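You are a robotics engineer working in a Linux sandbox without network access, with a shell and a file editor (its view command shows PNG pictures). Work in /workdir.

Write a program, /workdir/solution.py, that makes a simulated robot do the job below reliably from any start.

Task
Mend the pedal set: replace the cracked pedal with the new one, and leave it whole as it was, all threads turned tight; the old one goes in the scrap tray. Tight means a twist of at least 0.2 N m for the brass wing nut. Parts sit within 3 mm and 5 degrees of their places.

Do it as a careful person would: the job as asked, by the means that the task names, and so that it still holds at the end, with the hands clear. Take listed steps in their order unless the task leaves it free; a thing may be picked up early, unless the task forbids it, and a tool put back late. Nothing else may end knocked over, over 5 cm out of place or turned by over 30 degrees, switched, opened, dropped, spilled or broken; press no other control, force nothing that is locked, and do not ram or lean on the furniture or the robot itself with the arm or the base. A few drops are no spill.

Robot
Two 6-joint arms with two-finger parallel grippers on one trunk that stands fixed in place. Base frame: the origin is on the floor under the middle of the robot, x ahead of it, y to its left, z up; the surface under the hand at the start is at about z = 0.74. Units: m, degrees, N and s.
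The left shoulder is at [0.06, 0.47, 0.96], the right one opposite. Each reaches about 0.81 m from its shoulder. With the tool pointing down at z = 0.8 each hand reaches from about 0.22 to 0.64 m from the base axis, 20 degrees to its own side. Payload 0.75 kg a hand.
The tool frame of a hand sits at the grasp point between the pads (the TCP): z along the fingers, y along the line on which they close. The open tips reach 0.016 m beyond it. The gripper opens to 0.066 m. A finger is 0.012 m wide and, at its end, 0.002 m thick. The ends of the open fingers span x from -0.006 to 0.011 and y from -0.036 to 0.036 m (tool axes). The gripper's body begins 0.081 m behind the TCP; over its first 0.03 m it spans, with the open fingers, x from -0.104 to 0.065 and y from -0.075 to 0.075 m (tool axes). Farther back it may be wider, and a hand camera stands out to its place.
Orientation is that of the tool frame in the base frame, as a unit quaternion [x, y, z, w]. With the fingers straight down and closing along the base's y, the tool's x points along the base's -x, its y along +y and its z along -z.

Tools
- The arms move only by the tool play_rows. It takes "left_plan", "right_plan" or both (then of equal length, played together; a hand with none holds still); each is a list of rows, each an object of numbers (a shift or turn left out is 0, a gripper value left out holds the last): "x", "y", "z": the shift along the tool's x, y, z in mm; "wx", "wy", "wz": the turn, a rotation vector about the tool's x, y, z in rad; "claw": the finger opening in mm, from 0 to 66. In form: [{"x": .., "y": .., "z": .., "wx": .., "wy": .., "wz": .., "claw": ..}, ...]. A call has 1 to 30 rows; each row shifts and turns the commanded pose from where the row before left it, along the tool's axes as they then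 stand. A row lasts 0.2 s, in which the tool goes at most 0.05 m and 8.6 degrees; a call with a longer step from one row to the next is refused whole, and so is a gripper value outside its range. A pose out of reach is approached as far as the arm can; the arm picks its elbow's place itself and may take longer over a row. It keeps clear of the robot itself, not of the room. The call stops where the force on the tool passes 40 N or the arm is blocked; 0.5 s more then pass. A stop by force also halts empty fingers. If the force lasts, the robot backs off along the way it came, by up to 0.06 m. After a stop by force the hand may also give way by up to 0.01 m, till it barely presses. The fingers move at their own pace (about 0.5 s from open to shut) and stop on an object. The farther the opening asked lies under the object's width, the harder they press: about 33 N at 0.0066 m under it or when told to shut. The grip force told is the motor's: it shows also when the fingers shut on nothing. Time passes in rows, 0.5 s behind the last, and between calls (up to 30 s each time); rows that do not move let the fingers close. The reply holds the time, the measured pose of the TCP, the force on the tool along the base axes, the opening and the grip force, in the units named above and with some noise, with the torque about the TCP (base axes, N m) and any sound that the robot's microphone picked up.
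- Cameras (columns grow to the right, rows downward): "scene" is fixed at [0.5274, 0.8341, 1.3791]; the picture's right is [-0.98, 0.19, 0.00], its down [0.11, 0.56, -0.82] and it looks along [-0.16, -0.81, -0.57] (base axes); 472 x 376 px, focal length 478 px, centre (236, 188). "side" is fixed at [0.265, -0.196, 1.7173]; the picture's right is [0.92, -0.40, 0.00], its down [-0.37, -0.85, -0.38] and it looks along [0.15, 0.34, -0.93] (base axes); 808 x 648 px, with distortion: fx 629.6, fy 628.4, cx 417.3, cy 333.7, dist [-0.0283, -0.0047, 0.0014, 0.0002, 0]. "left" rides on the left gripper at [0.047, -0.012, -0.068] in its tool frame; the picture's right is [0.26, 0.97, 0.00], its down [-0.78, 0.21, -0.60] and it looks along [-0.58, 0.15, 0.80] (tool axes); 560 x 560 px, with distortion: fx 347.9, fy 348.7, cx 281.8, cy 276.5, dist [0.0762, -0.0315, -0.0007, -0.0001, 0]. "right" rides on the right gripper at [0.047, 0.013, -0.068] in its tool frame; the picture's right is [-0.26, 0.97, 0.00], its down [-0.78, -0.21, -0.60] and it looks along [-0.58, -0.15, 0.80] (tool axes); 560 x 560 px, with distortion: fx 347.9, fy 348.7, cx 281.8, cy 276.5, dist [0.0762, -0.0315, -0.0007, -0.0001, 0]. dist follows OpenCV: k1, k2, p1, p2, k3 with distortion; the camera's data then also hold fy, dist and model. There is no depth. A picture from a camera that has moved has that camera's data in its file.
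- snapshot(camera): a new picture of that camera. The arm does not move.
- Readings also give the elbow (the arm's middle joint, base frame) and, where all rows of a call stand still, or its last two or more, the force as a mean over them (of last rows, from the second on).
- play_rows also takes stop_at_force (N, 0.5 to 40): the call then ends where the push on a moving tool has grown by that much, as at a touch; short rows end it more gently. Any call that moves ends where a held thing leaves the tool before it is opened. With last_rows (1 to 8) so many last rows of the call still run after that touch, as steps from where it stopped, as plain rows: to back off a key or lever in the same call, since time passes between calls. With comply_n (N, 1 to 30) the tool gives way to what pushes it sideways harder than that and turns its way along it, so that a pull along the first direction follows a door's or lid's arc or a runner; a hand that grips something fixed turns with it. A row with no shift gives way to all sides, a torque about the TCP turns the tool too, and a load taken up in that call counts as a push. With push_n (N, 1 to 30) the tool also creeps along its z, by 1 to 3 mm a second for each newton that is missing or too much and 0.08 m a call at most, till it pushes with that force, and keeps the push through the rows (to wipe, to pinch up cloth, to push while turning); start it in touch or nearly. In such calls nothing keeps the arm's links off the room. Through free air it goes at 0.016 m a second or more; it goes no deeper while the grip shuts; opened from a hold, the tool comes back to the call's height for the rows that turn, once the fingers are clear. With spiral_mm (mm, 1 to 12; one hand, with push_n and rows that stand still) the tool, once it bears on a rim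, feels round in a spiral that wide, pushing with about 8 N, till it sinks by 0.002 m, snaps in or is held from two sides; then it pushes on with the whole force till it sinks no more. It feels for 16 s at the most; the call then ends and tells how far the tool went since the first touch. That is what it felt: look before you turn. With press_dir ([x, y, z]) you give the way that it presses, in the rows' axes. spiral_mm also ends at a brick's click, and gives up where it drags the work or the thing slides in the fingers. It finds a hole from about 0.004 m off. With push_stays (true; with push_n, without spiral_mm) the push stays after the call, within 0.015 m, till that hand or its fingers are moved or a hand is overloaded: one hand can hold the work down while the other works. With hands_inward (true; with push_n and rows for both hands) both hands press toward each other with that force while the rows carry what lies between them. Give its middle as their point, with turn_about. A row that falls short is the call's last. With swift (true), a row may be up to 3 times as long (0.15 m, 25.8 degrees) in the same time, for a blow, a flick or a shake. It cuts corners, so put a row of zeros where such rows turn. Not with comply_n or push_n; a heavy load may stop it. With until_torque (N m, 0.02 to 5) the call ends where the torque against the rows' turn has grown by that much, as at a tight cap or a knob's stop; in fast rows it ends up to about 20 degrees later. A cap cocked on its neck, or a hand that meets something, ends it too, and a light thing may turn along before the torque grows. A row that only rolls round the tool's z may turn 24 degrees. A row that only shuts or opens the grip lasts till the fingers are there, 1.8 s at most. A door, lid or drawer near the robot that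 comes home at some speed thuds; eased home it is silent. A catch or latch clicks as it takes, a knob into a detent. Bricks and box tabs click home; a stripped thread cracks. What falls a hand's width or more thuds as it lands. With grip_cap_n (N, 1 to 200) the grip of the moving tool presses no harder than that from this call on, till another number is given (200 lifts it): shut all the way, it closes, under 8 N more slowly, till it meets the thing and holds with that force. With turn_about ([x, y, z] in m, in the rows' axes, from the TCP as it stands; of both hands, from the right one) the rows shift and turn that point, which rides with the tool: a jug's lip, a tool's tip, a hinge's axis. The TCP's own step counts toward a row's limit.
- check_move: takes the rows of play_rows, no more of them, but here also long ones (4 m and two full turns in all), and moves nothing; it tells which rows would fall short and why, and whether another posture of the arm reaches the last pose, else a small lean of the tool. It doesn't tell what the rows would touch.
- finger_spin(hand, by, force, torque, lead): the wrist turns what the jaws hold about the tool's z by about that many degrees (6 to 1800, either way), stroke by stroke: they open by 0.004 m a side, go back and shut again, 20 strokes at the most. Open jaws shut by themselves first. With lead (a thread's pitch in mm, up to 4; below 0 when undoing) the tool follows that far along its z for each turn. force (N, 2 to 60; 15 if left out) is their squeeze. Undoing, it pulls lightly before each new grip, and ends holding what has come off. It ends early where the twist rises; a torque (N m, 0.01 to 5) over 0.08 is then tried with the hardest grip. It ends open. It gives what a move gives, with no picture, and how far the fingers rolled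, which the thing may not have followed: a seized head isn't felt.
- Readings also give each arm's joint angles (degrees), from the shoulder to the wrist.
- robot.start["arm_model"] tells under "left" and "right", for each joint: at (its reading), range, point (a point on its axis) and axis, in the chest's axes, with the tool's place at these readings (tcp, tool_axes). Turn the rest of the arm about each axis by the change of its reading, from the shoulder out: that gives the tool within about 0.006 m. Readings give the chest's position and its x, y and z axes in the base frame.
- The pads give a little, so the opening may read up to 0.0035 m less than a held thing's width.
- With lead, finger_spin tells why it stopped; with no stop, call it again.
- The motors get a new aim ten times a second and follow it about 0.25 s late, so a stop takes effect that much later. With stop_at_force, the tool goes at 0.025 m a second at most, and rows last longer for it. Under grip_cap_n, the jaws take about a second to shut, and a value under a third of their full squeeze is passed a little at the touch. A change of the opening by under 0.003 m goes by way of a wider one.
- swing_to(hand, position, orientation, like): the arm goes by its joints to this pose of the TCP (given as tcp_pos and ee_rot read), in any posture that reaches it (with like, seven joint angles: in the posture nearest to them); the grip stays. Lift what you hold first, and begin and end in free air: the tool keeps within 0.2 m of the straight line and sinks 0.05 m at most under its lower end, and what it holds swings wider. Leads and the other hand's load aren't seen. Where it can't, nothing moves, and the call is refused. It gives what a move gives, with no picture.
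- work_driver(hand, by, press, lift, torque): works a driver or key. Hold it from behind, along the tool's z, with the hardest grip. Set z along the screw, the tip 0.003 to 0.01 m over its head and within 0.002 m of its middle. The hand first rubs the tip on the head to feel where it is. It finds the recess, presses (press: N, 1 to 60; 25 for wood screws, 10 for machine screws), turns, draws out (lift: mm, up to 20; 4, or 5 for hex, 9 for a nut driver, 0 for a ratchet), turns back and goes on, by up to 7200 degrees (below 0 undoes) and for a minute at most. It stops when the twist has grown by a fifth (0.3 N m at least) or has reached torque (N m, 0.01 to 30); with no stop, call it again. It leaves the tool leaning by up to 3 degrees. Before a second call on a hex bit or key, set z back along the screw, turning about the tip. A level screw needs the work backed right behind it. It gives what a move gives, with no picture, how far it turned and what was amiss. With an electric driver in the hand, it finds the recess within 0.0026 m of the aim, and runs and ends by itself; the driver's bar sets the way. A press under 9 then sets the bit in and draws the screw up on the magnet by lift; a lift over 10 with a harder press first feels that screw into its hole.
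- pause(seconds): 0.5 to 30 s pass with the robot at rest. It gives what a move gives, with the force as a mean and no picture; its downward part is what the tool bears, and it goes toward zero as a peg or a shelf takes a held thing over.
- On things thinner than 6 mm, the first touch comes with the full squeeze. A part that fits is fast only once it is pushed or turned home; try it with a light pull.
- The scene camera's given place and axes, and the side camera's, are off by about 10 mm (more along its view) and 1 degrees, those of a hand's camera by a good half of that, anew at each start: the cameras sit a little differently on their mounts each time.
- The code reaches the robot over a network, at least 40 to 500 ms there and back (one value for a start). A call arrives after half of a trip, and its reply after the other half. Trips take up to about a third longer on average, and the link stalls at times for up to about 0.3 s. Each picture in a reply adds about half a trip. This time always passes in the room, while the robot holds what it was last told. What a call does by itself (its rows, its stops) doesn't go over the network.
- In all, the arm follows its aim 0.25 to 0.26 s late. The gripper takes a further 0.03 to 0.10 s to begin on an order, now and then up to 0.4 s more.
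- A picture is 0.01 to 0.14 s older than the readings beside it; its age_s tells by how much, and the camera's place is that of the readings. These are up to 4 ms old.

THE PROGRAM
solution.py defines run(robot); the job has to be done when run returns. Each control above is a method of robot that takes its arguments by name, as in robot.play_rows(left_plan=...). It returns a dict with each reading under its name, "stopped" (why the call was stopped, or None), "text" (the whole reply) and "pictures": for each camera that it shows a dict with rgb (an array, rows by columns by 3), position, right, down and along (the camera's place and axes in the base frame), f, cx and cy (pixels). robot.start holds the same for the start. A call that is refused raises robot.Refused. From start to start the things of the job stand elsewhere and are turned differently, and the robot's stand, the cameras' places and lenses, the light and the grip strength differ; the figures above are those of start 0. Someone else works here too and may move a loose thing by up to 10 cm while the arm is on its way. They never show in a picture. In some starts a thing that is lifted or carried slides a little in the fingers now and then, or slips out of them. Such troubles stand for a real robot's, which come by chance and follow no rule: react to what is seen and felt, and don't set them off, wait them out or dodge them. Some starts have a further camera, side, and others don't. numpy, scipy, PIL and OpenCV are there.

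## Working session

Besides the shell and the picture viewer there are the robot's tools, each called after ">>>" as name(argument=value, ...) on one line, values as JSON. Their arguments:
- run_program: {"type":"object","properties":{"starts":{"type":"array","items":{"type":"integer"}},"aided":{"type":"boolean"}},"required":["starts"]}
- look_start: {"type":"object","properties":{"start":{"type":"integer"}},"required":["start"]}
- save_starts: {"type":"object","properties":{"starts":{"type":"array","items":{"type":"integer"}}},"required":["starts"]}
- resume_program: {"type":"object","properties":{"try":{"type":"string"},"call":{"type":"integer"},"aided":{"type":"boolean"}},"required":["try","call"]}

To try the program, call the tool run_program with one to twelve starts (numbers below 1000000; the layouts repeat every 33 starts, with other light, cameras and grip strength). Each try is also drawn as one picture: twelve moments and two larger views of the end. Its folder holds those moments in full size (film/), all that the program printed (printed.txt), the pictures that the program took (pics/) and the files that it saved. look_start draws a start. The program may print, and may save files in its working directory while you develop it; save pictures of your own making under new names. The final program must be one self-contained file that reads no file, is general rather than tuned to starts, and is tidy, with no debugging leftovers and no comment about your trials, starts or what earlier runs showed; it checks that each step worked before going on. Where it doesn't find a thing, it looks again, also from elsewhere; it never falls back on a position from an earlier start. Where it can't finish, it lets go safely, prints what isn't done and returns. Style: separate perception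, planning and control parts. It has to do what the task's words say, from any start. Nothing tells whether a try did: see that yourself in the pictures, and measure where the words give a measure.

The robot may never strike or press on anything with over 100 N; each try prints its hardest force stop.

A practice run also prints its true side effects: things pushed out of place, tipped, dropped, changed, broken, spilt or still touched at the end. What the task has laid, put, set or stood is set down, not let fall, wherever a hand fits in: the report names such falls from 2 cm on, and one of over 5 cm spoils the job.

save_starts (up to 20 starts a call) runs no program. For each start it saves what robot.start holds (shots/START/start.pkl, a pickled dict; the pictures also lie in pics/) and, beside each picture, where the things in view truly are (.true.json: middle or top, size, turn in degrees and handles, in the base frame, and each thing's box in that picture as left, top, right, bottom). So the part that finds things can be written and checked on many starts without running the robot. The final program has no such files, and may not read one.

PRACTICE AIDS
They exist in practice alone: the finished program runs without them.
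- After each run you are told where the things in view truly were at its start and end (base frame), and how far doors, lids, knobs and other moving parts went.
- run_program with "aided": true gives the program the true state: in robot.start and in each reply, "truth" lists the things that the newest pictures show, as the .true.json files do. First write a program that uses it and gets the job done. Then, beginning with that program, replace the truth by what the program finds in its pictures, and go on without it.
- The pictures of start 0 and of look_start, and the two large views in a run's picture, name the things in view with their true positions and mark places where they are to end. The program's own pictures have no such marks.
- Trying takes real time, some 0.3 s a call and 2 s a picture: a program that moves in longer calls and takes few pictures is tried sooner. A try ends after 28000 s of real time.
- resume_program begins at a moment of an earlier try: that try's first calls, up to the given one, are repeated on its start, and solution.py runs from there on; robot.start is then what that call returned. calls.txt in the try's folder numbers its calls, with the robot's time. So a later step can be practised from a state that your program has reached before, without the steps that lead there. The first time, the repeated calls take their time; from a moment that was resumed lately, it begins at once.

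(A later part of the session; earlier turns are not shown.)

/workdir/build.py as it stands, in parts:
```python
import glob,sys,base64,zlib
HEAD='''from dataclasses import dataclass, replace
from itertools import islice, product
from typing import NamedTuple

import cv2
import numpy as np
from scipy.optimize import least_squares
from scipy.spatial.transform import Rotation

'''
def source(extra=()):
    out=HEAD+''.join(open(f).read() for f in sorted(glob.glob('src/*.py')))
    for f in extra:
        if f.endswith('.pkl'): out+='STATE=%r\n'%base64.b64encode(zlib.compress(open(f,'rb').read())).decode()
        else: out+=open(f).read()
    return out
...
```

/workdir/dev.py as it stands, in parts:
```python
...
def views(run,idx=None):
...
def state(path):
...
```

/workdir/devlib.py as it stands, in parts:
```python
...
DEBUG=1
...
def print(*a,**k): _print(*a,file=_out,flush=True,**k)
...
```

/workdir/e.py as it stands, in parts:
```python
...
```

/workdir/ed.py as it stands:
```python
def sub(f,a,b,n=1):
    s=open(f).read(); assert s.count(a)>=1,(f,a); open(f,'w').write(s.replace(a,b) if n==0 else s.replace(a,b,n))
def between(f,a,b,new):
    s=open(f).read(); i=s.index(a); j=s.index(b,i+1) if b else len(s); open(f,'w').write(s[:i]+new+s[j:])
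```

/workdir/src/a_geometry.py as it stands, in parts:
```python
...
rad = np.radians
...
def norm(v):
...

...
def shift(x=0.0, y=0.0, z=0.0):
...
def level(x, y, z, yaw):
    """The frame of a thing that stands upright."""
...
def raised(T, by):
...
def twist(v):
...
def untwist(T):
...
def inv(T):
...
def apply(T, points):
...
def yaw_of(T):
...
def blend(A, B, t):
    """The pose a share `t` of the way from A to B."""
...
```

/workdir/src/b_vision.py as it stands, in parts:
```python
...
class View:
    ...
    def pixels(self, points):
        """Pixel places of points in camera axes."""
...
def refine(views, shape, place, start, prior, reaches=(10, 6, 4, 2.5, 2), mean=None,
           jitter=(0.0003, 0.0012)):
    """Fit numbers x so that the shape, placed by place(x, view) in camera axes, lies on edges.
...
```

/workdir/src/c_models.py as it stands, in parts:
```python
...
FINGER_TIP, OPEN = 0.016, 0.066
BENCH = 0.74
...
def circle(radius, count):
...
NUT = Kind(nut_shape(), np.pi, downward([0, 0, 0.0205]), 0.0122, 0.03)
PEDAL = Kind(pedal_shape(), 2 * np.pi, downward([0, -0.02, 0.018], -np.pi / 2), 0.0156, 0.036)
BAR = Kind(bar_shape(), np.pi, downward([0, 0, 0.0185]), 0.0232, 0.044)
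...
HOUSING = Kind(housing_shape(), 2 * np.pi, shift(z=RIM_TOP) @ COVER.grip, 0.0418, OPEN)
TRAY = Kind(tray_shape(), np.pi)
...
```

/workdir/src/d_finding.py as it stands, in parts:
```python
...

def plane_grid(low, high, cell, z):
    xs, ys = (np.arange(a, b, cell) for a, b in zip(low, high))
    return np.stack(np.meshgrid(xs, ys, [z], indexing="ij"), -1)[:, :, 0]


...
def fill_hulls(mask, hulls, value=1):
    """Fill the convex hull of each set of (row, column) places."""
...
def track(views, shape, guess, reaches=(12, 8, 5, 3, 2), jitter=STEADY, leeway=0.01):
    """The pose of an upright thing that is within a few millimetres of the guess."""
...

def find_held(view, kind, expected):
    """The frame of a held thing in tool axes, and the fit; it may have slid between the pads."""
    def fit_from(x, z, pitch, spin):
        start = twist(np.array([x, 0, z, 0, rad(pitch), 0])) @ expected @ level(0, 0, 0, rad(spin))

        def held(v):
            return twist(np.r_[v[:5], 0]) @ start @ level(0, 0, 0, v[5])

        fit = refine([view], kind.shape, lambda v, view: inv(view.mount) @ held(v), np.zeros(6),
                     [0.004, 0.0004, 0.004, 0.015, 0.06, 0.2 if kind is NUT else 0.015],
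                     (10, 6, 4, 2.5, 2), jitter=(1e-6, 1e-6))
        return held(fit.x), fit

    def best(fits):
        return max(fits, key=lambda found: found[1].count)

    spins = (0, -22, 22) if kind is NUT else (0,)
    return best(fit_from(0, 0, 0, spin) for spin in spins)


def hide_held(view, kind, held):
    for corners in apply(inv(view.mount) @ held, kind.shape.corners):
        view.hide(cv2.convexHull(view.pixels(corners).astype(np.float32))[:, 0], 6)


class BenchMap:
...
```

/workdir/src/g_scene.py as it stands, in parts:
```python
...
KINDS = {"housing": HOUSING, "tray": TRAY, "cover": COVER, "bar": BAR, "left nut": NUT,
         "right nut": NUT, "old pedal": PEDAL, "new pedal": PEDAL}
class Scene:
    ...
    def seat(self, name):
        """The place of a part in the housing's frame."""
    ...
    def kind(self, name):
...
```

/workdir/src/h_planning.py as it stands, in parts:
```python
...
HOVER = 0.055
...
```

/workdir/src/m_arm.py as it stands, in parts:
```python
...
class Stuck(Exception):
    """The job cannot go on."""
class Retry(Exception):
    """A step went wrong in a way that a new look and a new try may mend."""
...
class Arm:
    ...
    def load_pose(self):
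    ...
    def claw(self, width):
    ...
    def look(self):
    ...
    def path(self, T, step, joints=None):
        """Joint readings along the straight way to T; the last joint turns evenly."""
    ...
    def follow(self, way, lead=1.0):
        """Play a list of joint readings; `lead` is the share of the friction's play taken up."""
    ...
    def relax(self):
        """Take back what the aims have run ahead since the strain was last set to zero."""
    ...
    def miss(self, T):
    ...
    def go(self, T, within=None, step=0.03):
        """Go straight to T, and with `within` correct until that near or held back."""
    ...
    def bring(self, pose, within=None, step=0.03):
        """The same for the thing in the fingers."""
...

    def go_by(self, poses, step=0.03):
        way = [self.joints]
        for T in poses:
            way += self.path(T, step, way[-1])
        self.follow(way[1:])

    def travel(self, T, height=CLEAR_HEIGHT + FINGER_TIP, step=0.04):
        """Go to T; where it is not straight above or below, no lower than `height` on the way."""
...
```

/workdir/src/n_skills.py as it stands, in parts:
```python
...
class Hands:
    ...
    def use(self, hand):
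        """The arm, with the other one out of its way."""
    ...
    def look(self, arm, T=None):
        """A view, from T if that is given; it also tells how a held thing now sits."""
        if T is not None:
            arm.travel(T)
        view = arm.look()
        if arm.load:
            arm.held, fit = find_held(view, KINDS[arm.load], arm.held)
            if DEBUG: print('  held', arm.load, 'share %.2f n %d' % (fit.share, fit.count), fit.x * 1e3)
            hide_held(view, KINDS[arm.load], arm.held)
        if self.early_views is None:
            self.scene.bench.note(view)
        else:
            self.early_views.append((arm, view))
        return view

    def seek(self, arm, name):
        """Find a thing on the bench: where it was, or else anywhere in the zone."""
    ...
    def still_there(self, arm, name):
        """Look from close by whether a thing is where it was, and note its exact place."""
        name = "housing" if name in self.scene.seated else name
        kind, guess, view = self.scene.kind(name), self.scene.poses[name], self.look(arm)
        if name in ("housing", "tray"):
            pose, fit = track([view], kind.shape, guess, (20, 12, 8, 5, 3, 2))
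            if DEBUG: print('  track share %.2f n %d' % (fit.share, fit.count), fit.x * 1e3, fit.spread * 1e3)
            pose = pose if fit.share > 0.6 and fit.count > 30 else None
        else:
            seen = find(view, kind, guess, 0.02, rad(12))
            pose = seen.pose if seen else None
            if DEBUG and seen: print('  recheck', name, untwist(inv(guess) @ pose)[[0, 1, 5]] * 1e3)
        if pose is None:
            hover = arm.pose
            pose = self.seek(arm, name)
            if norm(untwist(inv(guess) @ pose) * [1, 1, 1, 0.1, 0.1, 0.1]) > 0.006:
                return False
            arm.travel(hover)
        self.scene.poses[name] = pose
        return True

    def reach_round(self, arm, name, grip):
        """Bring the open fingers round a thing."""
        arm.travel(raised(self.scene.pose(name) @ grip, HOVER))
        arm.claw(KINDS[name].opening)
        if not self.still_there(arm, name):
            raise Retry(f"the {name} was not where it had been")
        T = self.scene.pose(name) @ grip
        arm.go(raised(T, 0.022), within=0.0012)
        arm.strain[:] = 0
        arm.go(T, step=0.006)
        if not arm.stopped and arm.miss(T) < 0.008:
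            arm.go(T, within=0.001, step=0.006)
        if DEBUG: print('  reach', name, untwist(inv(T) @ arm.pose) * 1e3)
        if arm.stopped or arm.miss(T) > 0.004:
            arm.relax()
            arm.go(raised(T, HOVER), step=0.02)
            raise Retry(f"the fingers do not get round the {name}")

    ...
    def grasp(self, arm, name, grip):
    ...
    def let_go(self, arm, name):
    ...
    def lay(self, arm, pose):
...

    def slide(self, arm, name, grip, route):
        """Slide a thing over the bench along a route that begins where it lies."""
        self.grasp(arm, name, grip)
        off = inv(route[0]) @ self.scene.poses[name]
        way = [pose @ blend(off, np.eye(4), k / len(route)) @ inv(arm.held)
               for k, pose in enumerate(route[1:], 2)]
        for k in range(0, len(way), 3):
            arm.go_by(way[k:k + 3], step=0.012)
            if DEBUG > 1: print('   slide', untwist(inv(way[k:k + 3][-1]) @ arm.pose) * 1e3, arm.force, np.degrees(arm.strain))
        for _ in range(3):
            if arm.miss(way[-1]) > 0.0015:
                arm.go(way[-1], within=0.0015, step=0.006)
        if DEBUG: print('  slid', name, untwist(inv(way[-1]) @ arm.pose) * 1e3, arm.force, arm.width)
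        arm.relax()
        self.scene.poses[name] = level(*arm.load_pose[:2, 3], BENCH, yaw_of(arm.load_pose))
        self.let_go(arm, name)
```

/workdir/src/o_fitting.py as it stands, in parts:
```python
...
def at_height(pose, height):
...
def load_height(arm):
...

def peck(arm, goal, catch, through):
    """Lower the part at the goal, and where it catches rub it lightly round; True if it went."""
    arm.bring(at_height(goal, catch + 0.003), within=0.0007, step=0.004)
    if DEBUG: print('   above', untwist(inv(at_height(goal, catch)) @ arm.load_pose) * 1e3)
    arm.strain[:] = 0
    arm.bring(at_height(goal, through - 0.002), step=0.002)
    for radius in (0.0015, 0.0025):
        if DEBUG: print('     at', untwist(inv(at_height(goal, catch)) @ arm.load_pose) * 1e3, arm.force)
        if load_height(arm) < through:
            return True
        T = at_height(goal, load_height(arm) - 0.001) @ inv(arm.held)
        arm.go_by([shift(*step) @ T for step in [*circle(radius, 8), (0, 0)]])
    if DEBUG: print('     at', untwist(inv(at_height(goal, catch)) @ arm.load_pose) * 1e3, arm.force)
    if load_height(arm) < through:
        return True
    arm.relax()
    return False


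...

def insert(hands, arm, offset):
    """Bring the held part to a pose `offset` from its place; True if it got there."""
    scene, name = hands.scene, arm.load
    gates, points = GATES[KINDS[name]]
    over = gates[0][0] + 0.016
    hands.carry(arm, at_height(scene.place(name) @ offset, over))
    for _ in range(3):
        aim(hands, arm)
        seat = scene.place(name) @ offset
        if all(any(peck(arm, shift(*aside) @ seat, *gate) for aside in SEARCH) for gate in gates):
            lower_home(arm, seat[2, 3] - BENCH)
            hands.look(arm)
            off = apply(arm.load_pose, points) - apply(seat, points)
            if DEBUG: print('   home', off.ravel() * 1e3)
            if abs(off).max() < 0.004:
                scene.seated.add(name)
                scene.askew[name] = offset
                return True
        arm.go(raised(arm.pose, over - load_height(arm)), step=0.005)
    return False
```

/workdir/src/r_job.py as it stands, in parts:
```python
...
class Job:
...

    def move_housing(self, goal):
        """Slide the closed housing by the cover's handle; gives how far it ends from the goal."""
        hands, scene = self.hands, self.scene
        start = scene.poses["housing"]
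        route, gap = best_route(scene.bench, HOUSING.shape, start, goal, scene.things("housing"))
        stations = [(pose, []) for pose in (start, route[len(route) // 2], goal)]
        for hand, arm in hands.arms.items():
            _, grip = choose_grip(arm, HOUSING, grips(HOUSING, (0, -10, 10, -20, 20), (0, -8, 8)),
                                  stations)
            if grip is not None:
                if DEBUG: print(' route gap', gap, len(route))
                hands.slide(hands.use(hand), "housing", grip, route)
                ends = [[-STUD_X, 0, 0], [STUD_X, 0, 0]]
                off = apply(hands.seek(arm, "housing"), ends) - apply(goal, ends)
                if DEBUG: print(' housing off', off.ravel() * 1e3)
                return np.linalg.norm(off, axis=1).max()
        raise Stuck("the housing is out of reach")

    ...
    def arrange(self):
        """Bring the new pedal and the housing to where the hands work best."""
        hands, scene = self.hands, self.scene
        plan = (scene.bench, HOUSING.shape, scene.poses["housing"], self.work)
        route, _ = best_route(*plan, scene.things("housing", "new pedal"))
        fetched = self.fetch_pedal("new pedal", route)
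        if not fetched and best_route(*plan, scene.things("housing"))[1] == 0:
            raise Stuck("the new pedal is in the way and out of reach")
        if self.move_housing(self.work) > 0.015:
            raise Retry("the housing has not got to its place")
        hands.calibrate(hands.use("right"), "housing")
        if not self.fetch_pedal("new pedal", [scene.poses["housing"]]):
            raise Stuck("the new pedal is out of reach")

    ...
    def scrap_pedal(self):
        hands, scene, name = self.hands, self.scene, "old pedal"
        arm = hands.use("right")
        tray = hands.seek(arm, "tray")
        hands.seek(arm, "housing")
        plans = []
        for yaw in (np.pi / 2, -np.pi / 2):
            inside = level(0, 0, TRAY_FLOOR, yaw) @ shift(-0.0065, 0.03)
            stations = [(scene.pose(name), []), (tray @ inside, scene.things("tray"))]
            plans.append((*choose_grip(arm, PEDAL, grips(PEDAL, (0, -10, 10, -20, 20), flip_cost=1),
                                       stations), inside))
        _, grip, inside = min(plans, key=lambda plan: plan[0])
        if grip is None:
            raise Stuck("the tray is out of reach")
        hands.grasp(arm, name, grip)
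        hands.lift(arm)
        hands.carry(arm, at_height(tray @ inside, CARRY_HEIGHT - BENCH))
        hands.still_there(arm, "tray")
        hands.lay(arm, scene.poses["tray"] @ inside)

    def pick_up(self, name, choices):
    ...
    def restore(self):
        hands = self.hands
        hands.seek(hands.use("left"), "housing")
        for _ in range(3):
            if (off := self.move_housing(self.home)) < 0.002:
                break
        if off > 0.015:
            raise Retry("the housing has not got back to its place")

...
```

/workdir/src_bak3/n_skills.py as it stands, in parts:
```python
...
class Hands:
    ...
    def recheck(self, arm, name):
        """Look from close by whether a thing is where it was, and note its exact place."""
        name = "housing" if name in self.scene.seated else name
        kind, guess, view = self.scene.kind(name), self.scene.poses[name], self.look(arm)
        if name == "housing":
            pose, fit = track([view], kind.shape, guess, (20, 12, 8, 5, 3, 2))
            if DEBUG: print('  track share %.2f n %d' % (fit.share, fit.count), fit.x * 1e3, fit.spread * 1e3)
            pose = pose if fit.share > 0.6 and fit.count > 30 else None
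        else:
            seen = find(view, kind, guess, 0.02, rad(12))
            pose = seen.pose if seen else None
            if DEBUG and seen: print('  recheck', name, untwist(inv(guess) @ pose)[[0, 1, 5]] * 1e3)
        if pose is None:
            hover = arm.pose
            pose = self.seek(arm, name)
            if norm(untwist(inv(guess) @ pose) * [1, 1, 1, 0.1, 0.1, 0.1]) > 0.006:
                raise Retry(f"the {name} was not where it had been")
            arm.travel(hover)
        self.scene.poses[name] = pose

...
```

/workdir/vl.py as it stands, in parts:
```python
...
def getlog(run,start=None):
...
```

View /workdir/v/m.png

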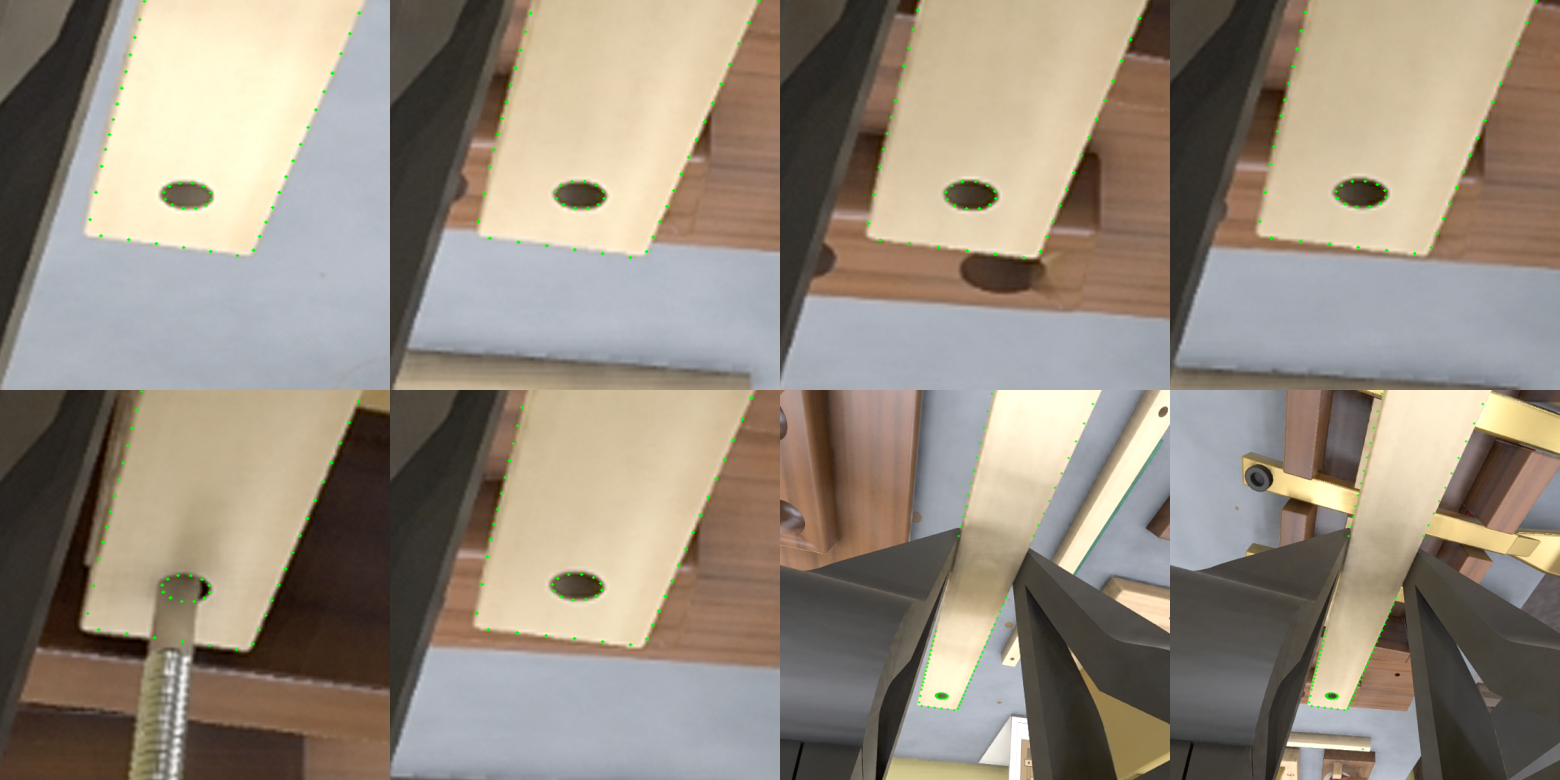

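```bash
cd /workdir && cat > /tmp/p2.py <<'EOF'
import sys; sys.path.insert(0,'/workdir')
from ed import *
between('src/d_finding.py','def find_held(','def hide_held','''def find_held(view, kind, expected):
    """The frame of a held thing in tool axes: as expected, unless it has clearly slid."""
    def fit_from(x, z, pitch, spin, leeway):
        start = twist(np.array([x, 0, z, 0, rad(pitch), 0])) @ expected @ level(0, 0, 0, rad(spin))

        def held(v):
            return twist(np.r_[v[:5], 0]) @ start @ level(0, 0, 0, v[5])

        prior = [leeway, 0.0002, leeway, 0.004, 15 * leeway, 0.2 if kind is NUT else 0.004]
        fit = refine([view], kind.shape, lambda v, view: inv(view.mount) @ held(v), np.zeros(6),
                     prior, (10, 6, 4, 2.5, 2), jitter=(0.0002, 0.003))
        return held(fit.x), fit

    def best(starts, leeway):
        spins = (0, -22, 22) if kind is NUT else (0,)
        return max((fit_from(*start, spin, leeway) for start in starts for spin in spins),
                   key=lambda found: found[1].count)

    firm, fit = best([(0, 0, 0)], 0.001 if kind is NUT else 0.0002)
    slid, other = best([(0, 0, 0), *product((-0.006, 0.006), (0, 0.005), (-6, 0, 6))], 0.004)
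    if DEBUG: print('  held firm %.2f %d' % (fit.share, fit.count), untwist(firm @ inv(expected)) * 1e3, 'slid %.2f %d' % (other.share, other.count), untwist(slid @ inv(expected)) * 1e3, 'SLID' * (other.share > fit.share + 0.15))
    return slid if other.share > fit.share + 0.15 else firm


''')
sub('src/n_skills.py','''            arm.held, fit = find_held(view, KINDS[arm.load], arm.held)
            if DEBUG: print('  held', arm.load, 'share %.2f n %d' % (fit.share, fit.count), fit.x * 1e3)
''','''            arm.held = find_held(view, KINDS[arm.load], arm.held)
''')
sub('src/n_skills.py','''            arm.travel(T)
        view = arm.look()
''','''            arm.travel(T)
            if not arm.load and arm.width < OPEN - 0.003:
                arm.claw(OPEN)
        view = arm.look()
''')
sub('src/n_skills.py','''        arm.travel(raised(self.scene.pose(name) @ grip, HOVER))
        arm.claw(KINDS[name].opening)
''','''        arm.claw(KINDS[name].opening)
        arm.travel(raised(self.scene.pose(name) @ grip, HOVER))
''')
sub('src/n_skills.py','if name in ("housing", "tray"):','if name == "housing":')
between('src/n_skills.py','    def slide(',None,'''    def slide(self, arm, name, grip, route, within=0.004):
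        """Slide a thing over the bench along a route that begins where it lies."""
        self.grasp(arm, name, grip)
        off = inv(route[0]) @ self.scene.poses[name]
        way = [pose @ blend(off, np.eye(4), k / len(route)) @ inv(arm.held)
               for k, pose in enumerate(route[1:], 2)]
        for k in range(0, len(way) - 1, 2):
            arm.go_by(way[k:min(k + 2, len(way) - 1)], step=0.008)
            if DEBUG > 1: print('   slide', untwist(inv(way[k:min(k + 2, len(way) - 1)][-1]) @ arm.pose) * 1e3, arm.force, np.degrees(arm.strain))
        for _ in range(5):
            arm.creep(route[-1] @ inv(arm.held), within / 2)
            if name == "housing":
                arm.held = inv(arm.pose) @ find_dragged(arm.look(), HOUSING, arm.load_pose)
            if DEBUG: print('  slid', name, untwist(inv(route[-1]) @ arm.load_pose) * 1e3, arm.force, arm.width)
            if apart(arm.load_pose, route[-1]) < within:
                break
        self.scene.poses[name] = upright(arm.load_pose)
        arm.relax()
        self.let_go(arm, name)


''')
sub('src/d_finding.py','def hide_held','''def find_dragged(view, kind, expected):
    """The pose of a thing that stands on the bench and may have twisted in the fingers."""
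    pose, fit = max((track([view], kind.shape, upright(expected) @ level(0, 0, 0, rad(turn)))
                     for turn in (0, -4, 4, -8, 8)), key=lambda found: found[1].count)
    if DEBUG: print('  dragged %.2f %d' % (fit.share, fit.count), untwist(inv(expected) @ pose) * 1e3)
    return raised(pose, expected[2, 3] - BENCH) if fit.share > 0.6 and fit.count > 25 else expected


def is_below(view, kind, pose):
    """Whether the little that shows past a held thing agrees with a red thing at that pose."""
    log = np.log(view.image + 10)
    red = (log[..., 0] - log[..., 1:].max(2) > 0.4) & (view.free > 0)
    corners = apply(inv(view.pose) @ pose, kind.shape.corners)
    corners[..., 2] = np.maximum(corners[..., 2], 0.02)
    inside = fill_hulls(np.zeros(red.shape, np.uint8), view.pixels(corners)[..., ::-1]) * view.free > 0
    if DEBUG: print('  below', (red & inside).sum() / max((red | inside).sum(), 1), inside.sum())
    return (red & inside).sum() >= 0.6 * (red | inside).sum()


def hide_held''')
sub('src/d_finding.py','def plane_grid(','''def upright(pose):
    return level(*pose[:2, 3], BENCH, yaw_of(pose))


def apart(A, B):
    """How far two poses of a thing differ over the bench, a hand's width from its middle."""
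    ends = [[-0.09, 0, 0], [0.09, 0, 0]]
    return float(np.linalg.norm((apply(A, ends) - apply(B, ends))[:, :2], axis=1).max())


def plane_grid(''')
sub('src/m_arm.py','    def go_by(','''    def creep(self, T, within):
        """Edge toward T in steps so small that what is dragged along does not overshoot."""
        for _ in range(30):
            if self.stopped or (left := self.miss(T)) < within:
                break
            self.follow(self.path(blend(self.pose, T, min(1.0, 0.003 / left)), 0.001), lead=0.7)
            if DEBUG > 1: print('     creep', untwist(inv(T) @ self.pose) * 1e3, self.force)

    def go_by(''')
f='src/r_job.py'
sub(f,'def move_housing(self, goal):','def move_housing(self, goal, within):')
between(f,'                hands.slide(hands.use(hand), "housing"','        raise Stuck("the housing is out','''                hands.slide(hands.use(hand), "housing", grip, route, within)
                if DEBUG: hands.seek(arm, "housing"); print(' housing off', untwist(inv(goal) @ scene.poses["housing"]) * 1e3); return apart(scene.poses["housing"], goal)
                return apart(hands.seek(arm, "housing"), goal)
''')
sub(f,'self.move_housing(self.work)','self.move_housing(self.work, 0.005)')
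sub(f,'self.move_housing(self.home)','self.move_housing(self.home, 0.0015)')
sub(f,'''        hands.still_there(arm, "tray")
        hands.lay(arm, scene.poses["tray"] @ inside)
''','''        if not is_below(hands.look(arm), TRAY, tray):
            self.fit(arm)
            raise Retry("the tray was not where it had been")
        hands.lay(arm, tray @ inside)

    def fit(self, arm):
        name = arm.load
        if not insert(self.hands, arm, np.eye(4)):
            raise Stuck(f"the {name} does not go in")
        self.hands.let_go(arm, name)
''')
f='src/o_fitting.py'
between(f,'def peck(','def insert(','''def rub(arm, goal, radius):
    """Move the part once round the goal, bearing lightly on what it has met."""
    T = at_height(goal, load_height(arm) - 0.001) @ inv(arm.held)
    arm.go_by([shift(*step) @ T for step in [*circle(radius, 8), (0, 0)]])


def peck(arm, goal, catch, through):
    """Lower the part at the goal, and where it catches rub it lightly round; True if it went."""
    arm.bring(at_height(goal, catch + 0.003), within=0.0007, step=0.004)
    if DEBUG: print('   above', untwist(inv(at_height(goal, catch)) @ arm.load_pose) * 1e3)
    arm.strain[:] = 0
    arm.bring(at_height(goal, through - 0.002), step=0.002)
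    for radius in (0.0015, 0.0025):
        if DEBUG: print('     at', untwist(inv(at_height(goal, catch)) @ arm.load_pose) * 1e3, arm.force)
        if load_height(arm) >= through:
            rub(arm, goal, radius)
    if load_height(arm) >= through:
        arm.relax()
    return load_height(arm) < through


def lower_home(arm, goal):
    """Lower a part that is in its guides to the goal, or as far as it goes easily."""
    radii = [0.0025, 0.0015]
    for _ in range(12):
        left, before = arm.load_pose[2, 3] - goal[2, 3], arm.pose
        if left < 0.001:
            break
        step = min(left + 0.0015, 0.01 if left < 0.03 else 0.005)
        arm.go(raised(before, -step), step=0.003)
        if DEBUG: print('   down %.1f' % (1e3 * (arm.load_pose[2, 3] - goal[2, 3])), arm.force)
        if before[2, 3] - arm.pose[2, 3] < max(0.0005, step - 0.005, step / 4):
            if left < 0.004 or not radii:
                break
            rub(arm, goal, radii.pop())


''')
sub(f,'lower_home(arm, seat[2, 3] - BENCH)','lower_home(arm, seat)')
between(f,'            off = apply(arm.load_pose, points)','                scene.seated.add','''            high = (apply(arm.load_pose, points) - apply(seat, points))[:, 2]
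            if DEBUG: print('   home', (apply(arm.load_pose, points) - apply(seat, points)).ravel() * 1e3)
            if high.mean() < 0.004 and high.max() < 0.006:
''')
sub('devlib.py','DEBUG=1','DEBUG=2')
EOF
python3 /tmp/p2.py; cat > t23.py <<'EOF'
from dev import *
import dev; dev.DEBUG=1
for r in ('27:0','27:1','27:24'):
    L=getlog(r); idx=[i for i,e in enumerate(L) if e['tag']=='scrap_pedal' and abs(e['width']-.0156)<.003][1:2]
    T=state(f'runs/027_start{r[3:]}/state_7.pkl').scene.poses['tray']
    for v in views(r,idx):
        H=find_held(v,PEDAL,inv(PEDAL.grip)); hide_held(v,PEDAL,H)
        for d in ((0,0),(.02,0),(0,.02),(0,-.02),(.05,0),(-.05,0)): is_below(v,TRAY,shift(*d)@T)
L=getlog('27:1'); idx=[i for i,e in enumerate(L) if e['tag']=='put_in_bar' and abs(e['width']-.0232)<.003]
import time; t=time.time()
for v in views('27:1',idx[:8]): find_held(v,BAR,inv(BAR.grip))
print(time.time()-t)
EOF
python3 t23.py
```

```text
  held firm 0.53 39 [ 0.265  0.02  -0.149  0.664 -1.561  1.428] slid 0.43 32 [ 0.832  0.073 -0.78   0.622 -3.735 -1.512] 
  below 0.8067398760265567 25705
  below 0.8041354094433587 25523
  below 0.33448969680149865 25987
  below 0.5485731562667163 34869
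  below 0.7971937568973672 25283
  below 0.7955604951992837 26445
  held firm 0.44 34 [ 0.269 -0.06  -0.274 -0.158 -4.959  6.015] slid 0.41 32 [  0.605   0.003  -1.25    0.414 -10.216   4.844] 
  below 0.9095236252467009 24539
  below 0.9088226157191674 24351
  below 0.3417538213998391 25229
  below 0.6205683897529735 31876
  below 0.9051596284443056 24009
  below 0.9024715335694429 25152
  held firm 0.31 18 [-0.055 -0.082 -0.196 -0.42  -5.416  2.87 ] slid 0.31 21 [ -5.336  -0.067   2.138   0.584 -21.328   2.052] 
  below 0.975265335491995 21847
  below 0.9630493273542601 21701
  below 0.38318413736213375 23198
  below 0.6777213072568193 30082
  below 0.9422331178961444 21499
  below 0.977630637079456 22129
  held firm 0.77 62 [-0.092  0.073  0.157 -3.053  0.036  5.783] slid 0.95 82 [-3.436  0.226  2.055 -2.225  0.602  7.434] SLID
  held firm 0.81 63 [ 0.047  0.073 -0.055  0.705  0.715  5.943] slid 0.97 77 [ -0.297   0.23    1.488  -0.898 -11.23   10.071] SLID
  held firm 0.93 74 [-0.007 -0.03  -0.189  0.482 -7.252 -0.123] slid 0.89 71 [  1.089  -0.032  -0.917  -0.186 -23.816   1.052] 
  held firm 0.85 68 [ 0.    -0.04  -0.248  1.399 -6.775 -0.543] slid 0.91 72 [ 1.017 -0.242 -2.746  0.866 -6.44  -4.917] 
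  held firm 0.77 62 [-0.115  0.021  0.032 -2.973 -3.831  2.067] slid 0.84 81 [-25.036   0.152   1.035  -2.208 -14.187   4.815] 
  held firm 0.85 68 [ 0.029  0.01  -0.2    1.487 -3.358  2.607] slid 0.89 67 [ 0.383 -0.244 -2.923  1.655  9.512 -3.906] 
  held firm 0.67 56 [-0.132  0.077 -0.067 -2.947 -4.176  1.606] slid 0.85 79 [-17.034   0.146   2.377  -2.163 -44.545   2.899] SLID
  held firm 0.74 61 [-0.14  -0.21   0.021 -1.248 -5.885 -6.644] slid 0.93 80 [ -2.068   0.159   3.243  -2.241 -43.293   2.89 ] SLID
2.0813281536102295
```

```bash
cd /workdir && python3 - <<'EOF'
from ed import *
between('src/d_finding.py','def find_held(','def find_dragged','''def find_held(view, kind, expected):
    """The frame of a held thing in tool axes: much as expected, unless it has clearly slid."""
    def fit_from(x, z, pitch, spin, leeway):
        start = twist(np.array([x, 0, z, 0, rad(pitch), 0])) @ expected @ level(0, 0, 0, rad(spin))

        def held(v):
            return twist(np.r_[v[:5], 0]) @ start @ level(0, 0, 0, v[5])

        prior = [leeway, 0.0002, 0.003, 0.004, 15 * leeway, 0.2 if kind is NUT else 0.005]
        fit = refine([view], kind.shape, lambda v, view: inv(view.mount) @ held(v), np.zeros(6),
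                     prior, (10, 6, 4, 2.5, 2), jitter=(0.0002, 0.003))
        return held(fit.x), fit

    def best(starts, leeway):
        spins = (0, -22, 22) if kind is NUT else (0,)
        return max((fit_from(*start, spin, leeway) for start in starts for spin in spins),
                   key=lambda found: found[1].share * min(found[1].count, 40))

    firm, fit = best([(0, 0, 0)], 0.001 if kind is NUT else 0.0003)
    slid, other = best([(0, 0, 0), *product((-0.006, 0.006), (0, 0.005), (-6, 0, 6))], 0.003)
    if DEBUG: print('  held firm %.2f %d' % (fit.share, fit.count), untwist(firm @ inv(expected)) * 1e3, 'slid %.2f %d' % (other.share, other.count), untwist(slid @ inv(expected)) * 1e3, 'SLID' * (other.share > fit.share + 0.15))
    return slid if other.share > max(fit.share + 0.15, 0.6) else firm


''')
EOF
python3 t23.py | tail -9; python3 build.py devlib.py e.py; cat > tr.sh <<'EOF'
#!/bin/bash
# usage: tr.sh RUN  -> noteworthy lines per start
for d in runs/$(printf %03d $1)_*; do echo "#### $d $(tail -1 $d/printed.txt | cut -c1-150)"; awk '/^== /{tag=$2} /again|SLID|stopped|not tight|None$|housing off|Error/{ if ($0 !~ /torque grew/) print substr(tag,1,14) ":" substr($0,1,W)} /strokes/{s=s" "$2} END{print "strokes" s}' W=${2:-150} $d/trace.txt; done
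EOF
chmod +x tr.sh
```

```text
  held firm 0.96 78 [-0.384  0.173  1.795 -3.828 -3.752  9.437] slid 0.95 82 [-3.524  0.216  2.064 -2.046  0.414  8.489] 
  held firm 0.96 76 [-0.04   0.198  1.484 -1.513 -6.573 11.045] slid 0.97 77 [ -0.339   0.218   1.52   -1.225 -12.45   11.697] 
  held firm 0.93 74 [  0.07   -0.055  -0.904  -0.221 -11.319  -0.429] slid 0.89 70 [  1.216  -0.036  -0.94   -0.244 -24.074   1.157] 
  held firm 0.89 70 [ 0.061 -0.227 -2.682  1.298 -2.14  -6.268] slid 0.91 72 [ 1.158 -0.237 -2.759  0.77  -6.399 -5.64 ] 
  held firm 0.98 82 [ -0.4     0.122   1.366  -4.566 -10.279   5.047] slid 0.91 78 [ -3.427   0.183   1.417  -1.917 -11.212   4.742] 
  held firm 0.88 66 [ 0.109 -0.211 -2.819  1.933  5.019 -3.741] slid 0.90 69 [-0.069 -0.24  -2.914  1.51  12.077 -4.967] 
  held firm 0.83 68 [ -0.31   -0.147   0.47   -2.052 -10.717  -6.603] slid 0.92 80 [ -1.965   0.162   3.127  -2.541 -42.939   2.542] 
  held firm 0.89 73 [ -0.421  -0.044   1.918  -3.5   -17.377  -2.8  ] slid 0.93 80 [ -1.8     0.151   3.217  -2.404 -44.241   3.379] 
3.914691209793091
```

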